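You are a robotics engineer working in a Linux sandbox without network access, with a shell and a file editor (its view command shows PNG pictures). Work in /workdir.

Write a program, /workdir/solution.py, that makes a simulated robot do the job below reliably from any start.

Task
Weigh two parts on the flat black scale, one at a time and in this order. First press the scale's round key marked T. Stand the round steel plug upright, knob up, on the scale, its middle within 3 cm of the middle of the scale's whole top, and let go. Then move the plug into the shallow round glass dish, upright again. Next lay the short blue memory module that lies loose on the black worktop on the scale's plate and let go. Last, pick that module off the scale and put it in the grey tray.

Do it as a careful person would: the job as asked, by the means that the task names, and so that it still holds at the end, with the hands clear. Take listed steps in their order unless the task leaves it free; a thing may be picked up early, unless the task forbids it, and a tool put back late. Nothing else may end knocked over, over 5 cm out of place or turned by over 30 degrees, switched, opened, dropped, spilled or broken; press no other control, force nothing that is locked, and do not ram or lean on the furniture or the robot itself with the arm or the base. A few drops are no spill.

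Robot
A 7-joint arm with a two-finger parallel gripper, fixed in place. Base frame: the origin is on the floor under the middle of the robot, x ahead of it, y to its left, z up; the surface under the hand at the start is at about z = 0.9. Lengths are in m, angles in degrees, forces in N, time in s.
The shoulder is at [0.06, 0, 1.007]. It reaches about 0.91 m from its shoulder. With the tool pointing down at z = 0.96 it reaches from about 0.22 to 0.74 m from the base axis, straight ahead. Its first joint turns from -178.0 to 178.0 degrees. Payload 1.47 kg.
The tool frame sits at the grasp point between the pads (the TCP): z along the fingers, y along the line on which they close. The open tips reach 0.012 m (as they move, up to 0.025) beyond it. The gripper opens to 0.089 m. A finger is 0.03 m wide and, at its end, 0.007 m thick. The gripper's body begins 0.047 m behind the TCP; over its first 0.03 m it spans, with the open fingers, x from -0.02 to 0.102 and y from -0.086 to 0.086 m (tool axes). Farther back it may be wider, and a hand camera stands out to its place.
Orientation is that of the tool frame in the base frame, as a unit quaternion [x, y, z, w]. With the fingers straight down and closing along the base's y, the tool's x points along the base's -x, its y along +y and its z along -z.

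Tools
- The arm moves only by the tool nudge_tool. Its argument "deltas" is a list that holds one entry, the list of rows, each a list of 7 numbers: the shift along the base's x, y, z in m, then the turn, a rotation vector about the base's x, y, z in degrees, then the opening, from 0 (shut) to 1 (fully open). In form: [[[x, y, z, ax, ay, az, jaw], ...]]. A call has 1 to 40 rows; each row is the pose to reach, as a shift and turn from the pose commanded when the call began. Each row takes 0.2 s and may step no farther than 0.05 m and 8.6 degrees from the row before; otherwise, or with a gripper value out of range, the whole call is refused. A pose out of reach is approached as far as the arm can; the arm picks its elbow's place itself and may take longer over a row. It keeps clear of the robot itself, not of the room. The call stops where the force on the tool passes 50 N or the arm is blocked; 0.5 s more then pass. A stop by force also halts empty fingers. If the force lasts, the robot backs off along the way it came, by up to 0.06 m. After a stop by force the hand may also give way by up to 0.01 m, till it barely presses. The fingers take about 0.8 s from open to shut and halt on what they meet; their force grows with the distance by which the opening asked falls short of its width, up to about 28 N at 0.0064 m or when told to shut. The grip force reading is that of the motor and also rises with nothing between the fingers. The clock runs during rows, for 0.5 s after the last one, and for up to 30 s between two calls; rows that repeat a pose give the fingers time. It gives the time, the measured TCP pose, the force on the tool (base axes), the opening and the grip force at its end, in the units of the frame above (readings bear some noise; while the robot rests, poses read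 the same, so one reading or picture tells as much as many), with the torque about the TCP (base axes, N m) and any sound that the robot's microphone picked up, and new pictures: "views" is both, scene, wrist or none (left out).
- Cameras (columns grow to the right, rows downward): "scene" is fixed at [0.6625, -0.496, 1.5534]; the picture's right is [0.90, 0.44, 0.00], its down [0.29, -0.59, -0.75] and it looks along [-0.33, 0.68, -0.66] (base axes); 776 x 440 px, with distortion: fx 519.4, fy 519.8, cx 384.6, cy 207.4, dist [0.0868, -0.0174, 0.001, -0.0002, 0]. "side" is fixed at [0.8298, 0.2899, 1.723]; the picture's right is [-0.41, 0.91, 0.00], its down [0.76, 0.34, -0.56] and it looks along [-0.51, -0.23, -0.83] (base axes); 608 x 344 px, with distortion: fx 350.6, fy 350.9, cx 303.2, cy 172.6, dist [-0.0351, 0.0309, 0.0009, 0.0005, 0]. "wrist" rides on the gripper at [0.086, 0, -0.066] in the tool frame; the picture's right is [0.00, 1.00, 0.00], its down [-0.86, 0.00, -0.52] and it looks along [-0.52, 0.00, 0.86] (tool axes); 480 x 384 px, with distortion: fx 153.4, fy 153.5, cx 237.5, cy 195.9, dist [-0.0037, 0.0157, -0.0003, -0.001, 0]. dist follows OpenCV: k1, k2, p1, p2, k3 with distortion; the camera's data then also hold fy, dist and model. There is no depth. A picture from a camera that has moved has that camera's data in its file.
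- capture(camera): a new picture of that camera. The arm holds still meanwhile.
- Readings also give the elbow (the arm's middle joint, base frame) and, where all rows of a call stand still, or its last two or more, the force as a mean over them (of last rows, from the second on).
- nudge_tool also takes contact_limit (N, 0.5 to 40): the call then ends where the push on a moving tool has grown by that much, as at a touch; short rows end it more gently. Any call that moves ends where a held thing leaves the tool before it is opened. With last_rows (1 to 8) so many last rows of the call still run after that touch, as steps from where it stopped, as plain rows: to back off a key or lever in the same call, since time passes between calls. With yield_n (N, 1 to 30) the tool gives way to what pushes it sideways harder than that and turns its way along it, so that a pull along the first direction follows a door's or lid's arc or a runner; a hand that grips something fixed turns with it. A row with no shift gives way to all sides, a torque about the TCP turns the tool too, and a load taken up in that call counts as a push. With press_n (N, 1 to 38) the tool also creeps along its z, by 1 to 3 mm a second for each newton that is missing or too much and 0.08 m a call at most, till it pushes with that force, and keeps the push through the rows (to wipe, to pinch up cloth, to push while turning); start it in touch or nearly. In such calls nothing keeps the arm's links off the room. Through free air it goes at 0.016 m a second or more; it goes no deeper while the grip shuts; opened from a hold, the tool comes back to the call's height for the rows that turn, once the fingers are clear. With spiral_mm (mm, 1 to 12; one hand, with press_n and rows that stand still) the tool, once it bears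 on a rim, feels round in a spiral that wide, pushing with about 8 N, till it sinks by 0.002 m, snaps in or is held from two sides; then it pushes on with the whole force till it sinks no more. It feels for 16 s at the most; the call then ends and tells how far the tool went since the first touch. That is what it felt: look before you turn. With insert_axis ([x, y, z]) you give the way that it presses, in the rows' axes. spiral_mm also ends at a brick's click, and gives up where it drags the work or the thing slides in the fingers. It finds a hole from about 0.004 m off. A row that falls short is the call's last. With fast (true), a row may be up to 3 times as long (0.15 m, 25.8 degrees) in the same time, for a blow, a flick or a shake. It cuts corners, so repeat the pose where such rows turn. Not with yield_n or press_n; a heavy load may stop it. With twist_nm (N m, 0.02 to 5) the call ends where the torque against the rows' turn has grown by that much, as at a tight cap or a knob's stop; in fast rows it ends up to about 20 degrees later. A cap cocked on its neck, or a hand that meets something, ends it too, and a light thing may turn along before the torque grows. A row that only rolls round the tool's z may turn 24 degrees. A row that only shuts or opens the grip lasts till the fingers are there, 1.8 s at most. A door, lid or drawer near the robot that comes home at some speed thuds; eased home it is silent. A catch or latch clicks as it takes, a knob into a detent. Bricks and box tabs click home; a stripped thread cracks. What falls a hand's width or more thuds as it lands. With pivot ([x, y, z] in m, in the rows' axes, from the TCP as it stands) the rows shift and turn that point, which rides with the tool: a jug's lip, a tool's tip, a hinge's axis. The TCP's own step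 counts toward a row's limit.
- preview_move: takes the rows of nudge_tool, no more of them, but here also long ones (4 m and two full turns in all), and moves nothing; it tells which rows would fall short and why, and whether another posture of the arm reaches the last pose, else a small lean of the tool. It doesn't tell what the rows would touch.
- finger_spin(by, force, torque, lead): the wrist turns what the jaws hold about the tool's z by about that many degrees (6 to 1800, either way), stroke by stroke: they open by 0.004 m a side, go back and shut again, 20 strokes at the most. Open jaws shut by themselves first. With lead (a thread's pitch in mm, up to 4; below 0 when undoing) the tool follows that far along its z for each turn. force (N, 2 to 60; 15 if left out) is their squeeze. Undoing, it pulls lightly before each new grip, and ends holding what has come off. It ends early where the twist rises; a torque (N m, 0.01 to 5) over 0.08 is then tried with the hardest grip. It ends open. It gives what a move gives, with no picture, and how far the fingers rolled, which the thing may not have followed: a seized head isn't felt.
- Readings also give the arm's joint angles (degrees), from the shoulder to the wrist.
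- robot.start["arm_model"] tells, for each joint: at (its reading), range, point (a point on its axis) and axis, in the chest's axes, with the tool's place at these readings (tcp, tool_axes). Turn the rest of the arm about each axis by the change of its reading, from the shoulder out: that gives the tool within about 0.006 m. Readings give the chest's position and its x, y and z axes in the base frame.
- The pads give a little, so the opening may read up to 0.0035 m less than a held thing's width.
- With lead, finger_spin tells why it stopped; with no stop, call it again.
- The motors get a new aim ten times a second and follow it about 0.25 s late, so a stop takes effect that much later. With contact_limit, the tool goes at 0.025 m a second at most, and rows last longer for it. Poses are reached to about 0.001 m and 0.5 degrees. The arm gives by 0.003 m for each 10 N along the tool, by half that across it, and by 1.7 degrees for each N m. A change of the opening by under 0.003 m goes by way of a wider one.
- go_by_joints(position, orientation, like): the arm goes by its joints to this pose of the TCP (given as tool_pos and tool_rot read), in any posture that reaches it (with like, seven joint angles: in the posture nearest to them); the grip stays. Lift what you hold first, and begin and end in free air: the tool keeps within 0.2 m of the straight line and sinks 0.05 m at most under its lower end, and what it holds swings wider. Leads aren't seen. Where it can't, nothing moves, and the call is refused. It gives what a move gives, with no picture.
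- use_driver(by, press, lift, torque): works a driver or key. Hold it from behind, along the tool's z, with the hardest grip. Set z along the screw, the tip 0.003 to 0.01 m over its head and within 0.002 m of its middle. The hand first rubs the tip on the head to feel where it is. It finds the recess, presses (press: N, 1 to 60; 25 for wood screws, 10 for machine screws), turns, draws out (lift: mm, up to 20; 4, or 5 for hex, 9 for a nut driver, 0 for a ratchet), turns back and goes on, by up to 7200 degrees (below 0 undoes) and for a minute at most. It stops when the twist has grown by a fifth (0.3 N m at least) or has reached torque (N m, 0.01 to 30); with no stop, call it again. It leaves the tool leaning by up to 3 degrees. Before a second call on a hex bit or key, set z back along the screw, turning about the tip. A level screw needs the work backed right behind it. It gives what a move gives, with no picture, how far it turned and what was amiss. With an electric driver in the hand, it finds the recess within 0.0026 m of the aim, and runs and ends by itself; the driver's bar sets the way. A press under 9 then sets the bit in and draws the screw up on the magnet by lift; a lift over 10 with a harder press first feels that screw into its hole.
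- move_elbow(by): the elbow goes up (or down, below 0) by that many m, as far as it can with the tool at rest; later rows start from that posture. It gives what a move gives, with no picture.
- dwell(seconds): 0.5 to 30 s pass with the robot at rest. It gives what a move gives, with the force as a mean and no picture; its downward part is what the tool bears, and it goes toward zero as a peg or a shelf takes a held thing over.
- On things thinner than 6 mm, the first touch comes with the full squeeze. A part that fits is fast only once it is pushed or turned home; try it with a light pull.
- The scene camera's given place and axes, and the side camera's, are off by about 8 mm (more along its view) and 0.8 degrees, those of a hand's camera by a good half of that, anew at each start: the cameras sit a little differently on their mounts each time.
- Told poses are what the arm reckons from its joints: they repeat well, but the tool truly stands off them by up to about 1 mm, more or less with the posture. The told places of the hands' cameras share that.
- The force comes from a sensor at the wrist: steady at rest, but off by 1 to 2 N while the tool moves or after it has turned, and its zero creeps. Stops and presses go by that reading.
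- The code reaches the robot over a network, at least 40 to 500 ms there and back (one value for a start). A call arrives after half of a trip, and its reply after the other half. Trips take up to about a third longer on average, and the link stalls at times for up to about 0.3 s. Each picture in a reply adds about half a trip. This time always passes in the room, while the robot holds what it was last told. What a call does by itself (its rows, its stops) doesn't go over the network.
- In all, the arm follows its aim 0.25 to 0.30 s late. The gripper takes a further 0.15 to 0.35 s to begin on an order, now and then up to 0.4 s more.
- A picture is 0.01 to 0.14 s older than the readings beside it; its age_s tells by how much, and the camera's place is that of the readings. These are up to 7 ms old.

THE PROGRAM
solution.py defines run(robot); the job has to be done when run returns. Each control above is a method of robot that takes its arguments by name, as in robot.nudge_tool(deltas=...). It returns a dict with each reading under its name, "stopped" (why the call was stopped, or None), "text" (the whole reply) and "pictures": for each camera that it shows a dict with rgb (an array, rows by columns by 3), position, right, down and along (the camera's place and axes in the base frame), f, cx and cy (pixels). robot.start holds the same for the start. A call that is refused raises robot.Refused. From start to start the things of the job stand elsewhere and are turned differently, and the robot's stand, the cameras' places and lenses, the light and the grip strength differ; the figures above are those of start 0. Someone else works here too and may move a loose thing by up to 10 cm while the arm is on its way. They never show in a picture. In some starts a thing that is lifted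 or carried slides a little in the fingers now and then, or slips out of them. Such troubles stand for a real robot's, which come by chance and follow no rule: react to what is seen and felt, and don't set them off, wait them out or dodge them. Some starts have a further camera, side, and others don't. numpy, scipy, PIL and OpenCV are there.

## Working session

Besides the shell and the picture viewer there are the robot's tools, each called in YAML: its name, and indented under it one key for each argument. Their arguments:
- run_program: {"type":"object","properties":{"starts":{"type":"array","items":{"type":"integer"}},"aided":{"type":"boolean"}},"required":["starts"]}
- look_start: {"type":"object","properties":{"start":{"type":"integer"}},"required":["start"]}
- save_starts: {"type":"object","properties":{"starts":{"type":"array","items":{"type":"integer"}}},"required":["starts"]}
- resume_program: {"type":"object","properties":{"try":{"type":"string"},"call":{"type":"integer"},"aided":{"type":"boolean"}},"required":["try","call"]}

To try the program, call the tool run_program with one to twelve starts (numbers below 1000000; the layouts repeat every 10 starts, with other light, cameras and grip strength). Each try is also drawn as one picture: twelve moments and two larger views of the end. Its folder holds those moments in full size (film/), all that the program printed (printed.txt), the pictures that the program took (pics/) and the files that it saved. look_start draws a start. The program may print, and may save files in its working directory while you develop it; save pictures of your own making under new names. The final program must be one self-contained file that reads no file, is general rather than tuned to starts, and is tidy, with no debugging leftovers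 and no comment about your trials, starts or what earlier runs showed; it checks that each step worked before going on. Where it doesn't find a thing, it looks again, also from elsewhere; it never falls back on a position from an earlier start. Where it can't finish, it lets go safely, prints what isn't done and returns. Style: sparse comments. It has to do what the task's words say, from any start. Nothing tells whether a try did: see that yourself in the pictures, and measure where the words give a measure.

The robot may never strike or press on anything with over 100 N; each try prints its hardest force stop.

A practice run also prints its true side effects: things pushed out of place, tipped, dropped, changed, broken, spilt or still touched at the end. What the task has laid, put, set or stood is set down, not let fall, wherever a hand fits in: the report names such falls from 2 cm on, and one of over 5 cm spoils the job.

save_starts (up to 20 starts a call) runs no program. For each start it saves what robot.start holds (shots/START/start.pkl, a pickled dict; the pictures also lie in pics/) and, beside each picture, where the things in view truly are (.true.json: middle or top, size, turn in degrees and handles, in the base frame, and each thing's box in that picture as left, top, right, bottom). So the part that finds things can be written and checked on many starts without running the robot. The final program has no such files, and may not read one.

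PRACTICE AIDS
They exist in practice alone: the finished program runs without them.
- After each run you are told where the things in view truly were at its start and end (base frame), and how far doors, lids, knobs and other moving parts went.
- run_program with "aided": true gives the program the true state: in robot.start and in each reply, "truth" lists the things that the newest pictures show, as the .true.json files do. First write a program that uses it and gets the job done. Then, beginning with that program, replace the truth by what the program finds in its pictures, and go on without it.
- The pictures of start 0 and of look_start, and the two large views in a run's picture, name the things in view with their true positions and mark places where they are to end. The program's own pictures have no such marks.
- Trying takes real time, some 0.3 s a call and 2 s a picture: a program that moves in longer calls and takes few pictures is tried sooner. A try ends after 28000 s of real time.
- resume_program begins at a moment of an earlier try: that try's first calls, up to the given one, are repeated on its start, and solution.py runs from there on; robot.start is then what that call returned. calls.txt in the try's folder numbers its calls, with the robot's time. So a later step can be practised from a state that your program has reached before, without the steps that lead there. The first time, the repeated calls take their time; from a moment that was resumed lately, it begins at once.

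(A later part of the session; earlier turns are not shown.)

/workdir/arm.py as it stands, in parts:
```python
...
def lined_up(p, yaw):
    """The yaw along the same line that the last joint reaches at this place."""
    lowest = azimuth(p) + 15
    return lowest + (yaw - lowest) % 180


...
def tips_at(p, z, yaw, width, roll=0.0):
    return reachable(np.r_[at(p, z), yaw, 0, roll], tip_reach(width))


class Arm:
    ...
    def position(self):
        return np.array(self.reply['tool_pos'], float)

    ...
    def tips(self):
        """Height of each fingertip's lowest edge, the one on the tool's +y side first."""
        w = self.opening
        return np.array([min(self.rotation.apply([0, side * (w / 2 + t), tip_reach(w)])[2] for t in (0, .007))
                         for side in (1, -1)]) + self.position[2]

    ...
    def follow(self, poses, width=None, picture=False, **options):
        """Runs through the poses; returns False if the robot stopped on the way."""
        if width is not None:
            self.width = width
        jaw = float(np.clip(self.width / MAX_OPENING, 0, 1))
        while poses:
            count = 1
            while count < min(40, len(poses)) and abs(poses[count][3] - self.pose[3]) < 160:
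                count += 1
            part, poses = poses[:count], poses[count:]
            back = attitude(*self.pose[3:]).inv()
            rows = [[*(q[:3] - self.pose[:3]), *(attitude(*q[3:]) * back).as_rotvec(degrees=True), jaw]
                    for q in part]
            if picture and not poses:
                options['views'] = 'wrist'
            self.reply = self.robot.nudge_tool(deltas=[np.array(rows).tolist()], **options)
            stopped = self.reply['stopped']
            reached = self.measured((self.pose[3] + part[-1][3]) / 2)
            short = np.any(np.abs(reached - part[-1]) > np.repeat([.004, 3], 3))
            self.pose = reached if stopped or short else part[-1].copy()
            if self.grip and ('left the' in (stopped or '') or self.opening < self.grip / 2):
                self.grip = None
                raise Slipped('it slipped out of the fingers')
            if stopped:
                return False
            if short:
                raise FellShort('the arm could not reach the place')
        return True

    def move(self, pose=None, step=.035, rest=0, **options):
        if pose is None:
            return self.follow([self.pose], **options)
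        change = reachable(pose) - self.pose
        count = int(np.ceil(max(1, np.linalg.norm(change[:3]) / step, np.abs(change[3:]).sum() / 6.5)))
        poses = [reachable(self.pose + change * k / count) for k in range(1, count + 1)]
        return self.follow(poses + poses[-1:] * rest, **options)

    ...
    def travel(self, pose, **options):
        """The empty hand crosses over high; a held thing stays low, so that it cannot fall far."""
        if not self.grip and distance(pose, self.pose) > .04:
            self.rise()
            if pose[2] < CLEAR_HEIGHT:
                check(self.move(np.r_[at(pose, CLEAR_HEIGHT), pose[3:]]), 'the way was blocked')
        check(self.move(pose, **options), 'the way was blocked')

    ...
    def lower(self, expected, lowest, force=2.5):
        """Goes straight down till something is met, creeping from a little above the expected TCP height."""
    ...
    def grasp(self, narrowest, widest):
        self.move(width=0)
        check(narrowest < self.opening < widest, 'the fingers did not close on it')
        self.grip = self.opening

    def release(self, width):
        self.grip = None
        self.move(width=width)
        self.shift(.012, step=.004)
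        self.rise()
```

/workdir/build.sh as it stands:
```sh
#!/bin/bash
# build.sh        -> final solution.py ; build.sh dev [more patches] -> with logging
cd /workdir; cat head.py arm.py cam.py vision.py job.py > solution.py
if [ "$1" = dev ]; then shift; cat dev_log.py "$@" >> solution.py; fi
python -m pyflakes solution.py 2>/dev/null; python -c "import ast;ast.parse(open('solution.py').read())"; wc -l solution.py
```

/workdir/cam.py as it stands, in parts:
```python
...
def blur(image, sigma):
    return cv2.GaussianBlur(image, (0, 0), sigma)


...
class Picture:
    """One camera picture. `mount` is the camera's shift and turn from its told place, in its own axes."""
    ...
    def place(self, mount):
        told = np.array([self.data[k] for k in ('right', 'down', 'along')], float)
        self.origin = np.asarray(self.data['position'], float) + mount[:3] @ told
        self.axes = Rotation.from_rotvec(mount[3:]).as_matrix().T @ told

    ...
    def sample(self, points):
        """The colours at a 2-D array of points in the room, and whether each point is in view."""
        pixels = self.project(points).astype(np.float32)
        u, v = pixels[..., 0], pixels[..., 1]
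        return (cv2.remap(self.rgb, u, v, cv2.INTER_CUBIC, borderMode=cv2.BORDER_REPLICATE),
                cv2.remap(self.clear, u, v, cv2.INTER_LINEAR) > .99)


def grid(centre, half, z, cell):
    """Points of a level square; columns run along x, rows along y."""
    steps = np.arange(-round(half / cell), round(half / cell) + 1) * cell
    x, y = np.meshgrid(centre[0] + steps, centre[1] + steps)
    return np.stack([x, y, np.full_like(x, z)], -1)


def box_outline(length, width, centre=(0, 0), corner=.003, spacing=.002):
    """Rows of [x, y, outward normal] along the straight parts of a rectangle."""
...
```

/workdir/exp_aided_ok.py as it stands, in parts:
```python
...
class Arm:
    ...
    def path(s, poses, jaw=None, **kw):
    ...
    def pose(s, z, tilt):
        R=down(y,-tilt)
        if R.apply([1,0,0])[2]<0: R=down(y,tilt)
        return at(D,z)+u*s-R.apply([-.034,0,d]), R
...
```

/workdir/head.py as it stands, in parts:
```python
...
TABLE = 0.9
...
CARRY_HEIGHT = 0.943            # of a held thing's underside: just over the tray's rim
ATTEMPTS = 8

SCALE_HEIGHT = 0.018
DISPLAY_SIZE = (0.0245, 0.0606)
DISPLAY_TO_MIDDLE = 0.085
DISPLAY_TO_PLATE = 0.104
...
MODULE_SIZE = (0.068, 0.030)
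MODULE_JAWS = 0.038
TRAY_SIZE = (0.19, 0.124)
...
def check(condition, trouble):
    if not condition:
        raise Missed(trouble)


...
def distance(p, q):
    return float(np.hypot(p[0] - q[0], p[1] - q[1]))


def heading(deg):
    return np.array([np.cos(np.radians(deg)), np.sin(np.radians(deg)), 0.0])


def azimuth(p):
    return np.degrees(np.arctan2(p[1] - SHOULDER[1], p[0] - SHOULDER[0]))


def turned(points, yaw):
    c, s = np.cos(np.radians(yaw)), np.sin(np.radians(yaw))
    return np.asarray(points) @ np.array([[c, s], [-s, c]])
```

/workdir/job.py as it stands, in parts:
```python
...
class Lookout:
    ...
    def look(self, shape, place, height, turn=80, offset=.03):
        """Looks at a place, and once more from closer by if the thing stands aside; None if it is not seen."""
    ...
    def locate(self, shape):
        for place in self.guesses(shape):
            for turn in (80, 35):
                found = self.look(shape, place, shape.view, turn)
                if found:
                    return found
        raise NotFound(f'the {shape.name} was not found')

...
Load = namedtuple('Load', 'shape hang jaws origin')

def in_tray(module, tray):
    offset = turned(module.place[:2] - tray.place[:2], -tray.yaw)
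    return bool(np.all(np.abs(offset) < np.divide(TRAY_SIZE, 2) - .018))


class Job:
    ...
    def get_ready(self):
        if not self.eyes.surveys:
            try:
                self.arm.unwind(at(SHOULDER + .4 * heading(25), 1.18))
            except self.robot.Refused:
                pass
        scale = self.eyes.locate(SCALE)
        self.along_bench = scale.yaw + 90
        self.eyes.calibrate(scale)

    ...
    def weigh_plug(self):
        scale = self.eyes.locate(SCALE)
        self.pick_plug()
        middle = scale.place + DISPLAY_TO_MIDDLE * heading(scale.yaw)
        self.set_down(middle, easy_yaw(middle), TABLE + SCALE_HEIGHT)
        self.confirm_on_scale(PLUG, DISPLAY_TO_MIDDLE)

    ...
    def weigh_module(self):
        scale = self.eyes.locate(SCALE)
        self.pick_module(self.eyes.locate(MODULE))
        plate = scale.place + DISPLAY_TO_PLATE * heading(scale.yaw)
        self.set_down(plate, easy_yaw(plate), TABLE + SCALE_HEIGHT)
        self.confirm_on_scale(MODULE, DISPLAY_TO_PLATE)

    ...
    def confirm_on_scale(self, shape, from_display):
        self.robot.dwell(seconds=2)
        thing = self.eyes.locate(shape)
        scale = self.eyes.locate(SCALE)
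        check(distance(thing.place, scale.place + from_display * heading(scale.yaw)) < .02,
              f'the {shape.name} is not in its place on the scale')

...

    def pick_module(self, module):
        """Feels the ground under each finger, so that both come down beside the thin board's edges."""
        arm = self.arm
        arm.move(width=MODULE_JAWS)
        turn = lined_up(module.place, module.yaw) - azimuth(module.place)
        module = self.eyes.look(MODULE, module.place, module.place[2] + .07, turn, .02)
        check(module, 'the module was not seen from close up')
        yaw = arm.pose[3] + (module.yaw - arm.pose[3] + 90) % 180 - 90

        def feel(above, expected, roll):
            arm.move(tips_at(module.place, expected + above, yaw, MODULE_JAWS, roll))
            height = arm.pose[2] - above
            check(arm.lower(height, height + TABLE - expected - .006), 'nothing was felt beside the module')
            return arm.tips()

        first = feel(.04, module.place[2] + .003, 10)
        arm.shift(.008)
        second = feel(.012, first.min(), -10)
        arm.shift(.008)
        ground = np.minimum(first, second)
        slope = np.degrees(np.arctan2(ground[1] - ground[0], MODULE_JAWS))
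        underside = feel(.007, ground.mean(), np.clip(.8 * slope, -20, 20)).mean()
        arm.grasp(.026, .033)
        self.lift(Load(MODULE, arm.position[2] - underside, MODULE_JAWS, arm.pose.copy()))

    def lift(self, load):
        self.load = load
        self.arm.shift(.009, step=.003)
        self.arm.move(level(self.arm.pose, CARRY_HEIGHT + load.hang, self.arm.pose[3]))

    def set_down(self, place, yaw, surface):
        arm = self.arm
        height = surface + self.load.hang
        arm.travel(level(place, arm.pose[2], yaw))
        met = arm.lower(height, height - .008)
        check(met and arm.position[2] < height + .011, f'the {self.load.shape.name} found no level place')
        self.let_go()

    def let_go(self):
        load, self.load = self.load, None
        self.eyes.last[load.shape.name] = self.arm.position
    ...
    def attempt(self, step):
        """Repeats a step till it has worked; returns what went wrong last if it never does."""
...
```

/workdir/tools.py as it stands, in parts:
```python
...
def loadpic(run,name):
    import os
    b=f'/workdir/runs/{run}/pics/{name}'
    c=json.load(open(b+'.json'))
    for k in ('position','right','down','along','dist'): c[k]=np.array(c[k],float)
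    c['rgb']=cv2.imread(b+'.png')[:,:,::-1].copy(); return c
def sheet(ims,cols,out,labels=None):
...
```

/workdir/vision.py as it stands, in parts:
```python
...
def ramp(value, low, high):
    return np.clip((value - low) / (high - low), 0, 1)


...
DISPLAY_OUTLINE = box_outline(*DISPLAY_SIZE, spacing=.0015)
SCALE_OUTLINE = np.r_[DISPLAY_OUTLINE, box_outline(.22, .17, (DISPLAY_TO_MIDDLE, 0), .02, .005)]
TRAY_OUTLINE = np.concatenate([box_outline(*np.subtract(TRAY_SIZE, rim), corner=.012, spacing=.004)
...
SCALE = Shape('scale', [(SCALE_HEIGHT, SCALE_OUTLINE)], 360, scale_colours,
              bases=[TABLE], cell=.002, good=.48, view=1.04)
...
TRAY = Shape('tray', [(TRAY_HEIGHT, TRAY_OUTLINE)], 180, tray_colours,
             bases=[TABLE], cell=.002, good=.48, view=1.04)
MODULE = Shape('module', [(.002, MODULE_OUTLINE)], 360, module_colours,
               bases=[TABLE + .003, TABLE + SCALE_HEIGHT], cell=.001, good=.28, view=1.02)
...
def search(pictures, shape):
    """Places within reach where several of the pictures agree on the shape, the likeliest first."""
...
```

View /workdir/v/a.png

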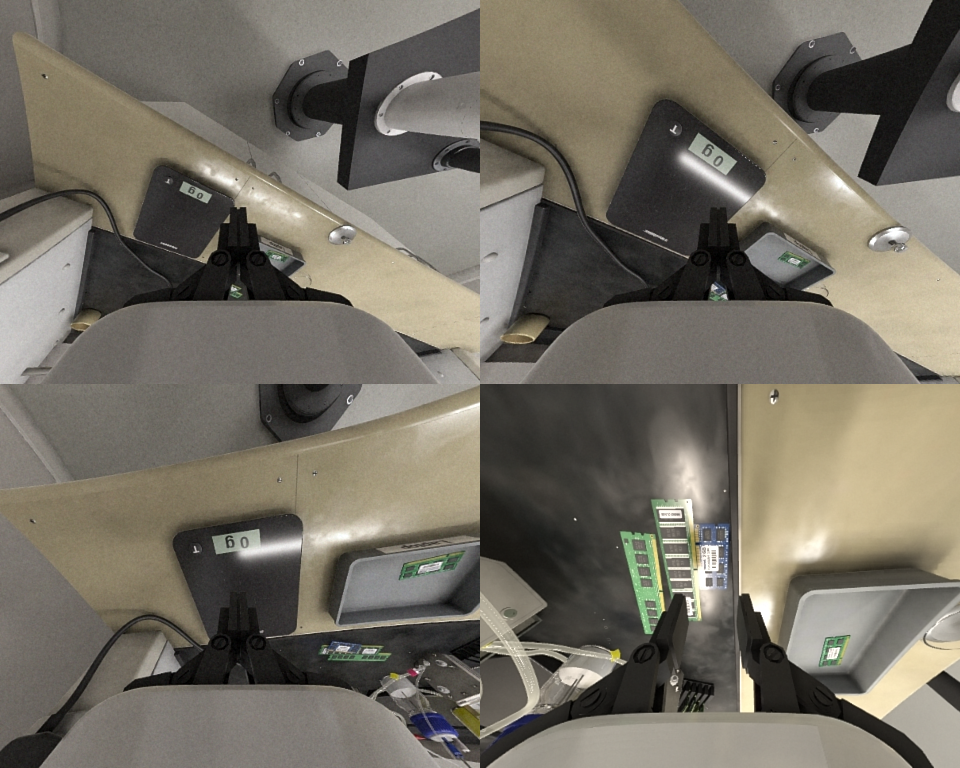

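```bash
cd /workdir
python - <<'EOF'
s=open('vision.py').read()
s+='''
def inside(points, centre, yaw, size):
    return np.all(np.abs(turned(points[..., :2] - centre[:2], -yaw)) < np.divide(size, 2), axis=-1)


def open_ground(module, walls):
    """The shift that slides the module to plain ground nearby; walls are (centre, yaw, size) of raised things."""
    points = grid(module.place, .15, module.place[2], .002)
    rgb, seen = module.picture.sample(points)
    light = blur(np.log(np.maximum(rgb, 0) + 25), .8)
    edges = np.hypot(cv2.Sobel(light, -1, 1, 0), cv2.Sobel(light, -1, 0, 1)).max(-1) / 8
    rough = np.where(seen, ramp(edges, .04, .12), .2)
    for wall in walls:
        rough[inside(points, *wall) != inside(module.place, *wall)] = 2
    rough[inside(points, module.place, module.yaw, np.add(MODULE_SIZE, .008))] = 0

    def cost(shift):
        way = np.any([inside(points, module.place + k * shift, module.yaw, MODULE_SIZE)
                      for k in np.linspace(0, 1, 6)], axis=0)
        room = inside(points, module.place + shift, module.yaw, (.06, .07))
        return 2 * rough[room].sum() + rough[way].sum() + 1500 * np.linalg.norm(shift)

    return min((length * heading(module.yaw + angle) for length in (.02, .035, .05, .07, .09)
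                for angle in range(0, 360, 15)), key=cost)

'''
open('vision.py','w').write(s)

s=open('head.py').read()
s=s.replace("SCALE_HEIGHT = 0.018\n","SCALE_SIZE = (0.22, 0.17)\nSCALE_HEIGHT = 0.018\n")
s=s.replace("ATTEMPTS = 8","ATTEMPTS = 10")
open('head.py','w').write(s)
s=open('vision.py').read()
s=s.replace("box_outline(.22, .17, (DISPLAY_TO_MIDDLE, 0), .02, .005)","box_outline(*SCALE_SIZE, (DISPLAY_TO_MIDDLE, 0), .02, .005)")
open('vision.py','w').write(s)

s=open('arm.py').read()
s=s.replace('''            self.pose = reached if stopped or short else part[-1].copy()
''','''            self.pose = reached if stopped or short or pressing else part[-1].copy()
''').replace('''            if short:
''','''            if short and not pressing:
''').replace('''        while poses:
''','''        pressing = 'press_n' in options
        while poses:
''')
open('arm.py','w').write(s)

s=open('job.py').read()
s=s.replace('''        scale = self.eyes.locate(SCALE)
        self.along_bench''','''        self.eyes.last.clear()
        scale = self.eyes.locate(SCALE._replace(good=.36))    # the camera is still a little off
        self.along_bench''')
s=s.replace('''    offset = turned(module.place[:2] - tray.place[:2], -tray.yaw)
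    return bool(np.all(np.abs(offset) < np.divide(TRAY_SIZE, 2) - .018))
''','''    return bool(inside(module.place, tray.place, tray.yaw, np.subtract(TRAY_SIZE, .036)))
''')
a=s.index("    def pick_module"); b=s.index("    def lift(")
s=s[:a]+'''    def pick_module(self, module):
        arm = self.arm
        arm.move(width=MODULE_JAWS)
        turn = lined_up(module.place, module.yaw) - azimuth(module.place)
        module = self.eyes.look(MODULE, module.place, module.place[2] + .07, turn, .02)
        check(module, 'the module was not seen from close up')
        try:
            underside = self.straddle(module)
            arm.grasp(.026, .033)
        except Missed:
            arm.release(MODULE_JAWS)
            self.slide_clear()
            raise
        self.lift(Load(MODULE, arm.position[2] - underside, MODULE_JAWS, arm.pose.copy()))

    def straddle(self, module):
        """Feels the ground under each finger, so that both come down beside the thin board's edges."""
        arm = self.arm
        yaw = arm.pose[3] + (module.yaw - arm.pose[3] + 90) % 180 - 90

        def feel(above, expected, roll):
            arm.move(tips_at(module.place, expected + above, yaw, MODULE_JAWS, roll))
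            height = arm.pose[2] - above
            check(arm.lower(height, height + TABLE - expected - .006), 'nothing was felt beside the module')
            return arm.tips()

        first = feel(.04, module.place[2] + .003, 10)
        arm.shift(.008)
        second = feel(.012, first.min(), -10)
        arm.shift(.008)
        ground = np.minimum(first, second)
        check(ground.max() < module.place[2] + .01, 'there was no room for the fingers beside the module')
        slope = np.degrees(np.arctan2(ground[1] - ground[0], MODULE_JAWS))
        return feel(.007, ground.max(), np.clip(.8 * slope, -9, 9)).mean()

    def slide_clear(self):
        """Draws a hemmed-in module to open ground with the fingertips pressed on its back."""
        arm = self.arm
        scale, tray = self.eyes.locate(SCALE), self.eyes.locate(TRAY)
        module = self.eyes.locate(MODULE)
        shift = open_ground(module, [(on_scale(scale, DISPLAY_TO_MIDDLE), scale.yaw, SCALE_SIZE),
                                     (tray.place, tray.yaw, TRAY_SIZE)])
        top = module.place[2] + .003
        arm.travel(tips_at(module.place, top + .04, lined_up(module.place, module.yaw), 0), width=0)
        height = arm.pose[2] - .04
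        check(arm.lower(height, height + TABLE - top - .003), 'the module was not felt')
        arm.move(arm.pose + np.r_[shift, 0, 0, 0], step=.003, press_n=3)
        self.eyes.last[MODULE.name] = arm.position
        arm.shift(.012, step=.004)

'''+s[b:]
s=s.replace('''def in_tray(''','''def on_scale(scale, from_display):
    return scale.place + from_display * heading(scale.yaw)


def in_tray(''')
s=s.replace("middle = scale.place + DISPLAY_TO_MIDDLE * heading(scale.yaw)","middle = on_scale(scale, DISPLAY_TO_MIDDLE)")
s=s.replace("plate = scale.place + DISPLAY_TO_PLATE * heading(scale.yaw)","plate = on_scale(scale, DISPLAY_TO_PLATE)")
s=s.replace("scale.place + from_display * heading(scale.yaw)) < .02","on_scale(scale, from_display)) < .02")
open('job.py','w').write(s)
EOF
cat > dev_resume.py <<'EOF'

def run(robot):
    import re
    job=Job(robot); _R[0]=job
    job.eyes.mount=np.array(MOUNT); job.along_bench=135
    job.arm.release(.038)
    for st in STEPS:
        print(st, job.attempt(getattr(job,st)))
EOF
grep mount runs/010_start22/log.txt; awk '$2>200 && $2<212' runs/010_start22/calls.txt
python - <<'EOF'
import re
m=re.search(r'mount (\[.*\])',open('/workdir/runs/010_start22/log.txt').read())[1]
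open('/workdir/dev_args.py','w').write(f"\nMOUNT={m}\nSTEPS=['weigh_module','store_module']\n")
EOF
./build.sh dev dev_args.py dev_resume.py
```

```text
[37]   mount [0.00329, 0.00596, 0.00345, -0.00354, 0.00708, -0.00106] 0.07
81 200.2 s nudge_tool
82 201.8 s nudge_tool
83 203.5 s nudge_tool
84 204.6 s nudge_tool
85 206.3 s nudge_tool
86 207.9 s nudge_tool
87 209.0 s nudge_tool
88 211.8 s nudge_tool
969 solution.py
```

resume_program:
  try: "010_start22"
  call: 87

```text
start 22: the program ran to its end; ended at 1703 s after 604 calls; force stops 5, the hardest at 55 N; side effects: none; picture: runs/011_start22/film.png
truly, at the start (base frame, m): bench scale tare button middle [0.615, -0.099, 0.919], slid to -0.0 (shut 0.0, open 0.002); plug middle [0.403, 0.038, 0.913], turned -64.0 degrees; bench scale pan top [0.649, 0.013, 0.918], turned -45.0 degrees; glass dish middle [0.352, 0.126, 0.907], turned 137.0 degrees; laptop memory module middle [0.631, 0.268, 0.905], turned 117.0 degrees; laptop tray middle [0.425, 0.241, 0.916], turned -45.0 degrees; bench scale middle [0.636, 0.0, 0.909], turned -45.0 degrees; pump plug middle [0.837, -0.12, 1.07], turned -45.0 degrees
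truly, at the end (base frame, m): bench scale tare button middle [0.615, -0.099, 0.919], slid to -0.0 (shut 0.0, open 0.002); plug middle [0.347, 0.133, 0.917], turned -13.0 degrees; bench scale pan top [0.649, 0.013, 0.918], turned -45.0 degrees; glass dish middle [0.347, 0.133, 0.907], turned 141.0 degrees; laptop memory module middle [0.621, 0.237, 0.902], turned 135.0 degrees; laptop tray middle [0.425, 0.241, 0.916], turned -45.0 degrees; memory module middle [0.623, 0.287, 0.902], turned -46.0 degrees; memory module middle [0.635, 0.333, 0.901], turned -54.0 degrees; bench scale middle [0.636, 0.0, 0.909], turned -45.0 degrees; thick silicone tubing middle [0.723, 0.344, 0.969]; laptop memory module middle [0.386, 0.253, 0.905], turned -38.0 degrees; thin PTFE tubing middle [0.607, 0.428, 0.972]; white tube clamp middle [0.755, 0.374, 0.988], turned to -0.0 degrees (shut 0.0, open 60.0); thick silicone tubing middle [0.796, 0.33, 1.023]; thick silicone tubing middle [0.666, 0.422, 0.937]; pump cord middle [0.849, 0.181, 0.918]
truly, parts that move: bench scale tare button slides from 0 (shut) to 2 (open) mm: -0 at the start, -0 to 1.5 on the way, -0 at the end; white tube clamp turns from 0 (shut) to 60 (open) degrees: -0 at the start, -0 to -0 on the way, -0 at the end; right reagent cupboard door turns from 0 (shut) to 108 (open) degrees: 0 at the start, 0 to 0 on the way, 0 at the end; run key slides from 0 (shut) to 2 (open) mm: -0 at the start, -0 to -0 on the way, -0 at the end; reverse key slides from 0 (shut) to 2 (open) mm: -0 at the start, -0 to -0 on the way, -0 at the end; zero key slides from 0 (shut) to 2 (open) mm: -0 at the start, -0 to -0 on the way, -0 at the end; max key slides from 0 (shut) to 2 (open) mm: -0 at the start, -0 to -0 on the way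, -0 at the end; tube clamp catch slides from 0 (shut) to 5 (open) mm: -0 at the start, -0 to -0 on the way, -0 at the end
MISS the fingers did not close on it
MISS the fingers did not close on it
MISS the fingers did not close on it
MISS the fingers did not close on it
MISS the fingers did not close on it
MISS the fingers did not close on it
MISS the fingers did not close on it
MISS the fingers did not close on it
MISS the fingers did not close on it
MISS the fingers did not close on it
weigh_module the fingers did not close on it
MISS the fingers did not close on it
MISS the fingers did not close on it
MISS the fingers did not close on it
MISS the fingers did not close on it
MISS the fingers did not close on it
MISS the fingers did not close on it
MISS the fingers did not close on it
MISS the fingers did not close on it
MISS the fingers did not close on it
MISS the fingers did not close on it
store_module the fingers did not close on it
```

```bash
cd /workdir; grep -v -E "find (scale|tray)|search" runs/011_start22/log.txt | cut -c1-150 | head -48; python - <<'EOF'
from tools import *
import os,re
exec(''.join(open(f+'.py').read() for f in ('head','arm','cam','vision'))); exec(open('dev_args.py').read())
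fs=[os.path.basename(f)[:-4] for f in sorted(glob.glob('runs/011_start22/pics/*wrist.png'))]
ims=[];lab=[]
for n in fs[:60]:
    p=Picture(loadpic('011_start22',n),np.array(MOUNT),.038)
    if p.origin[2]<1.05 and distance(p.origin,(.65,.2))<.06:
        ims.append(p.sample(grid((.615,.25),.09,.902,.0006))[0][::-1]); lab.append(n)
sheet(ims[:8],4,'v/a.png',lab)
EOF
```

```text
[211] STEP weigh_module
[235]   find module [0.606 0.253 0.903] y129 s0.62 d3 
[239]   find module [0.607 0.253 0.903] y129 s0.67 d0 
[249]     stop stopped in row 18: the force [0.6039, 0.2503, 0.9319, 128.9946, -0.1798, 9.7052] tips [0.9026 0.9102]
[256]     stop stopped in row 12: the force [0.6101, 0.2556, 0.9309, 128.6362, 0.2141, -9.4454] tips [0.9091 0.9017]
[262]     stop stopped in row 16: the force [0.6071, 0.2538, 0.9278, 128.6635, -0.0697, -1.1781] tips [0.9029 0.902 ]
[264] MISS the fingers did not close on it None [0.607  0.2539 0.9276] 0.0
[264]     grasp 0.0
[279]   find module [0.611 0.256 0.903] y129 s0.51 d5 
[291]     stop stopped in row 25: the force [0.6112, 0.2553, 0.9274, 129.0737, 0.0936, -0.463] tips [0.9018 0.9017]
[310]   find module [0.609 0.249 0.903] y133 s0.51 d83 
[313]   find module [0.609 0.25  0.903] y133 s0.62 d1 
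[317]   find module [0.61  0.25  0.903] y133 s0.61 d1 
[326]     stop stopped in row 13: the force [0.6061, 0.247, 0.9317, 133.0392, 0.0581, 9.6563] tips [0.9024 0.9099]
[333]     stop stopped in row 12: the force [0.613, 0.2534, 0.9308, 133.0481, 0.0466, -9.6108] tips [0.909  0.9015]
[339]     stop stopped in row 16: the force [0.6101, 0.2501, 0.9278, 132.7143, -0.0653, -1.2795] tips [0.9029 0.9019]
[341] MISS the fingers did not close on it None [0.6101 0.25   0.9277] 0.0
[341]     grasp 0.0
[355]   find module [0.611 0.251 0.903] y132 s0.59 d2 
[367]     stop stopped in row 25: the force [0.6107, 0.2517, 0.9272, 132.3542, 0.0463, -0.1048] tips [0.9016 0.9016]
[371]     stop stopped in row 16: the force [0.6022, 0.2398, 0.9274, 134.5172, 0.1134, 4.7729] tips [0.9013 0.9019]
[385]   find module [0.61  0.249 0.903] y136 s0.67 d12 
[389]   find module [0.61  0.249 0.903] y136 s0.60 d1 
[398]     stop stopped in row 14: the force [0.6077, 0.2463, 0.9317, 135.3054, 0.0368, 9.563] tips [0.9024 0.9099]
[405]     stop stopped in row 12: the force [0.6134, 0.2522, 0.9309, 135.5187, -0.0305, -9.9305] tips [0.9093 0.9015]
[411]     stop stopped in row 16: the force [0.6107, 0.2498, 0.9279, 135.5888, 0.0087, -1.2339] tips [0.903 0.902]
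[413] MISS the fingers did not close on it None [0.6106 0.2498 0.9278] 0.0
[413]     grasp 0.0
[427]   find module [0.61  0.25  0.903] y134 s0.59 d1 
[439]     stop stopped in row 25: the force [0.6098, 0.2502, 0.9274, 133.9489, 0.211, 0.0897] tips [0.9018 0.9018]
[443]     stop stopped in row 15: the force [0.6027, 0.2387, 0.9277, 135.0209, 0.2768, 5.3254] tips [0.9016 0.9022]
[457]   find module [0.61  0.248 0.903] y135 s0.67 d12 
[461]   find module [0.611 0.248 0.903] y135 s0.60 d1 
[471]     stop stopped in row 19: the force [0.6066, 0.2443, 0.9313, 134.6921, -0.0321, 9.3077] tips [0.9021 0.9094]
[477]     stop stopped in row 11: the force [0.6136, 0.2511, 0.931, 134.8037, 0.0936, -9.7769] tips [0.9093 0.9016]
[484]     stop stopped in row 16: the force [0.6105, 0.2487, 0.9278, 134.8211, -0.1151, -0.9169] tips [0.9028 0.9021]
[486] MISS the fingers did not close on it None [0.6105 0.2486 0.9277] 0.0
[486]     grasp 0.0
[500]   find module [0.611 0.249 0.903] y135 s0.61 d1 
[512]     stop stopped in row 26: the force [0.6114, 0.2487, 0.9274, 134.866, -0.0439, 0.1058] tips [0.9018 0.9018]
[515]     stop stopped in row 14: the force [0.5947, 0.2189, 0.9242, 134.9732, -0.2012, 0.7847] tips [0.8985 0.8986]
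[529]   find module [0.61  0.247 0.903] y135 s0.70 d32 
[530]   find module [0.61  0.247 0.903] y135 s0.62 d1 
[535]   find module [0.611 0.247 0.903] y135 s0.58 d1 
[544]     stop stopped in row 17: the force [0.6073, 0.2446, 0.9315, 134.6438, 0.0163, 10.0808] tips [0.902  0.9099]
[551]     stop stopped in row 11: the force [0.6147, 0.2502, 0.9311, 134.9117, 0.1105, -10.1408] tips [0.9095 0.9016]
[557]     stop stopped in row 15: the force [0.6104, 0.2472, 0.928, 134.8661, 0.0879, -0.2115] tips [0.9028 0.9026]
[559] MISS the fingers did not close on it None [0.6104 0.2472 0.9279] 0.0
```

View /workdir/v/a.png

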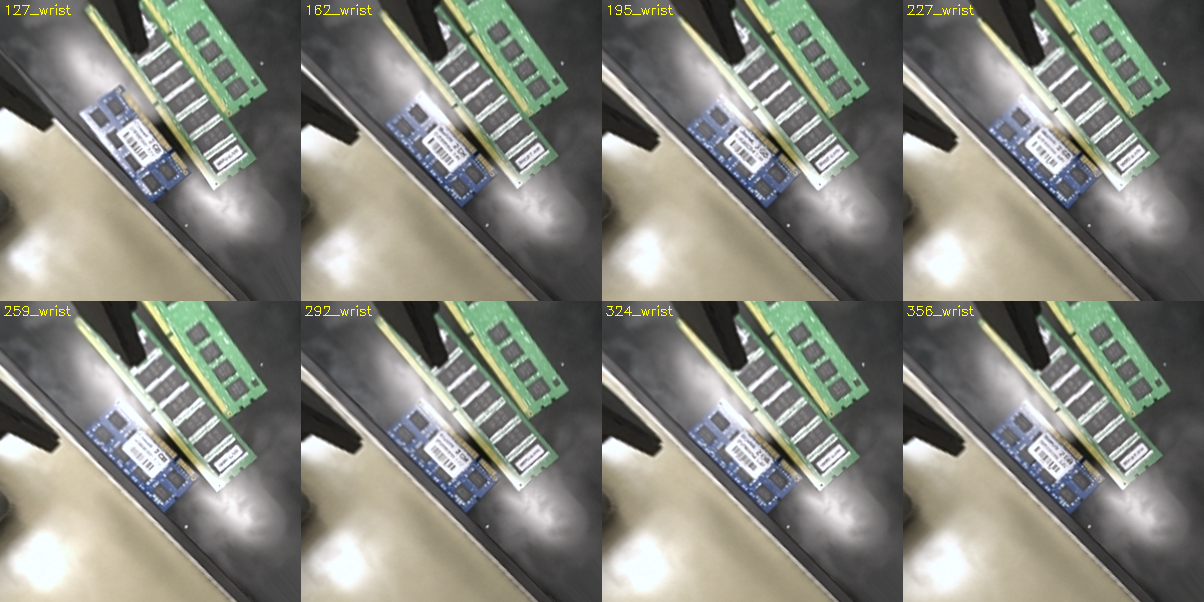

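```bash
cd /workdir && cat build.sh && wc -l head.py arm.py cam.py vision.py job.py && cat head.py arm.py
```

```text
#!/bin/bash
# build.sh        -> final solution.py ; build.sh dev [more patches] -> with logging
cd /workdir; cat head.py arm.py cam.py vision.py job.py > solution.py
if [ "$1" = dev ]; then shift; cat dev_log.py "$@" >> solution.py; fi
python -m pyflakes solution.py 2>/dev/null; python -c "import ast;ast.parse(open('solution.py').read())"; wc -l solution.py
   78 head.py
  164 arm.py
   88 cam.py
  244 vision.py
  342 job.py
  916 total
"""Weighs the steel plug and the blue memory module on the bench scale and puts them away."""
from collections import namedtuple

import cv2
import numpy as np
from scipy.fft import fft2, ifft2, next_fast_len
from scipy.optimize import least_squares
from scipy.spatial.transform import Rotation

TABLE = 0.9
SHOULDER = np.array([0.06, 0, 1.007])
ARM_LENGTH = 0.644              # from the shoulder to the wrist, short of full stretch
WRIST_TO_TCP = (0.247, 0.076)   # along the tool, and outward across it
MAX_OPENING = 0.0889
CLEAR_HEIGHT = 1.0              # of the TCP, when the empty hand crosses the bench
CARRY_HEIGHT = 0.943            # of a held thing's underside: just over the tray's rim
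ATTEMPTS = 10

SCALE_SIZE = (0.22, 0.17)
SCALE_HEIGHT = 0.018
DISPLAY_SIZE = (0.0245, 0.0606)
DISPLAY_TO_MIDDLE = 0.085
DISPLAY_TO_PLATE = 0.104
DISPLAY_TO_KEY = 0.055
KEY_HEIGHT = 0.021
PLUG_RADIUS = 0.034
PLUG_DISC_HEIGHT = 0.0065
PLUG_JAWS = 0.044
DISH_HEIGHT = 0.015
DISH_DEPTH = 0.011
MODULE_SIZE = (0.068, 0.030)
MODULE_JAWS = 0.038
TRAY_SIZE = (0.19, 0.124)
TRAY_HEIGHT = 0.032
TRAY_FLOOR = 0.004


class Missed(Exception):
    """A step did not come off and may be tried again."""


class Slipped(Missed):
    pass


class FellShort(Missed):
    pass


class NotFound(Exception):
    pass


def check(condition, trouble):
    if not condition:
        raise Missed(trouble)


def at(p, z):
    return np.array([p[0], p[1], z], float)


def distance(p, q):
    return float(np.hypot(p[0] - q[0], p[1] - q[1]))


def heading(deg):
    return np.array([np.cos(np.radians(deg)), np.sin(np.radians(deg)), 0.0])


def azimuth(p):
    return np.degrees(np.arctan2(p[1] - SHOULDER[1], p[0] - SHOULDER[0]))


def turned(points, yaw):
    c, s = np.cos(np.radians(yaw)), np.sin(np.radians(yaw))
    return np.asarray(points) @ np.array([[c, s], [-s, c]])


# ---------------------------------------------------------------- the arm

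def attitude(yaw, pitch=0.0, roll=0.0):
    """Fingers down, camera on the side opposite to heading(yaw); pitch raises the camera."""
    return Rotation.from_euler('ZYX', [yaw, 180 + pitch, roll], degrees=True)


def level(p, z, yaw):
    return np.r_[at(p, z), yaw, 0, 0]


def easy_yaw(p):
    """A yaw that trails the camera along the bench, away from the tall things at its back."""
    return azimuth(p) + 80


def lined_up(p, yaw):
    """The yaw along the same line that the last joint reaches at this place."""
    lowest = azimuth(p) + 15
    return lowest + (yaw - lowest) % 180


def tip_reach(width):
    """How far the fingertips stand out beyond the TCP at this opening."""
    return np.interp(width, [0, .018, .03, .04, .049, .062, .071, .089],
                     [.0256, .026, .0258, .0252, .0243, .022, .0196, .0135])


def reachable(pose, beyond=0.0):
    """The TCP's pose that puts a point `beyond` it at this pose, leaning outward if the arm is too short."""
    out = heading(azimuth(pose))
    cos, sin, _ = heading(pose[3] - azimuth(pose))
    for lean in np.arange(0, 25, .25):
        angles = pose[3:] + [0, -lean * cos, lean * sin]
        along = attitude(*angles).apply([0, 0, 1])
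        across = out - (out @ along) * along
        tcp = pose[:3] - beyond * along
        wrist = tcp - WRIST_TO_TCP[0] * along - WRIST_TO_TCP[1] * across / np.linalg.norm(across)
        if np.linalg.norm(wrist - SHOULDER) <= ARM_LENGTH:
            break
    return np.r_[tcp, angles]


def tips_at(p, z, yaw, width, roll=0.0):
    return reachable(np.r_[at(p, z), yaw, 0, roll], tip_reach(width))


class Arm:
    """A pose is [x, y, z, yaw, pitch, roll]; yaw runs on unwrapped, as the last joint does."""

    def __init__(self, robot):
        self.robot = robot
        self.reply = robot.start
        self.width = self.opening
        self.grip = None
        self.pose = self.measured(180 - self.reply['joint angles'][6] + azimuth(self.position))

    @property
    def opening(self):
        return self.reply['opening']

    @property
    def position(self):
        return np.array(self.reply['tool_pos'], float)

    @property
    def rotation(self):
        return Rotation.from_quat(self.reply['tool_rot'])

    def measured(self, yaw):
        turn, pitch, roll = (attitude(yaw).inv() * self.rotation).as_euler('ZYX', degrees=True)
        return np.r_[self.position, yaw - turn, pitch, roll]

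    def tips(self):
        """Height of each fingertip's lowest edge, the one on the tool's +y side first."""
        w = self.opening
        return np.array([min(self.rotation.apply([0, side * (w / 2 + t), tip_reach(w)])[2] for t in (0, .007))
                         for side in (1, -1)]) + self.position[2]

    def unwind(self, p):
        """Goes by the joints to a posture with the elbow up and the last joint mid-range."""
        yaw, az = easy_yaw(p), azimuth(p)
        self.reply = self.robot.go_by_joints(position=p.tolist(), orientation=attitude(yaw).as_quat().tolist(),
                                             like=[float(az), -5, 0, 90, 0, 95, float(180 - yaw + az)])
        self.pose = self.measured(yaw)

    def follow(self, poses, width=None, picture=False, **options):
        """Runs through the poses; returns False if the robot stopped on the way."""
        if width is not None:
            self.width = width
        jaw = float(np.clip(self.width / MAX_OPENING, 0, 1))
        pressing = 'press_n' in options
        while poses:
            count = 1
            while count < min(40, len(poses)) and abs(poses[count][3] - self.pose[3]) < 160:
                count += 1
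            part, poses = poses[:count], poses[count:]
            back = attitude(*self.pose[3:]).inv()
            rows = [[*(q[:3] - self.pose[:3]), *(attitude(*q[3:]) * back).as_rotvec(degrees=True), jaw]
                    for q in part]
            if picture and not poses:
                options['views'] = 'wrist'
            self.reply = self.robot.nudge_tool(deltas=[np.array(rows).tolist()], **options)
            stopped = self.reply['stopped']
            reached = self.measured((self.pose[3] + part[-1][3]) / 2)
            short = np.any(np.abs(reached - part[-1]) > np.repeat([.004, 3], 3))
            self.pose = reached if stopped or short or pressing else part[-1].copy()
            if self.grip and ('left the' in (stopped or '') or self.opening < self.grip / 2):
                self.grip = None
                raise Slipped('it slipped out of the fingers')
            if stopped:
                return False
            if short and not pressing:
                raise FellShort('the arm could not reach the place')
        return True

    def move(self, pose=None, step=.035, rest=0, **options):
        if pose is None:
            return self.follow([self.pose], **options)
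        change = reachable(pose) - self.pose
        count = int(np.ceil(max(1, np.linalg.norm(change[:3]) / step, np.abs(change[3:]).sum() / 6.5)))
        poses = [reachable(self.pose + change * k / count) for k in range(1, count + 1)]
        return self.follow(poses + poses[-1:] * rest, **options)

    def shift(self, dz, **options):
        return self.move(self.pose + [0, 0, dz, 0, 0, 0], **options)

    def rise(self):
        if self.pose[2] < CLEAR_HEIGHT:
            self.shift(CLEAR_HEIGHT - self.pose[2])

    def travel(self, pose, **options):
        """The empty hand crosses over high; a held thing stays low, so that it cannot fall far."""
        if not self.grip and distance(pose, self.pose) > .04:
            self.rise()
            if pose[2] < CLEAR_HEIGHT:
                check(self.move(np.r_[at(pose, CLEAR_HEIGHT), pose[3:]]), 'the way was blocked')
        check(self.move(pose, **options), 'the way was blocked')

    def touch(self, pose, force=2.5, step=.0006):
        """Creeps toward the pose; returns whether something was met."""
        return not self.move(pose, step=step, contact_limit=force)

    def lower(self, expected, lowest, force=2.5):
        """Goes straight down till something is met, creeping from a little above the expected TCP height."""
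        def down_to(z):
            return np.r_[at(self.pose, z), self.pose[3:]]

        if self.pose[2] > expected + .009 and self.touch(down_to(expected + .008), force + 1.5, .003):
            return True
        return self.touch(down_to(lowest), force)

    def grasp(self, narrowest, widest):
        self.move(width=0)
        check(narrowest < self.opening < widest, 'the fingers did not close on it')
        self.grip = self.opening

    def release(self, width):
        self.grip = None
        self.move(width=width)
        self.shift(.012, step=.004)
        self.rise()
```

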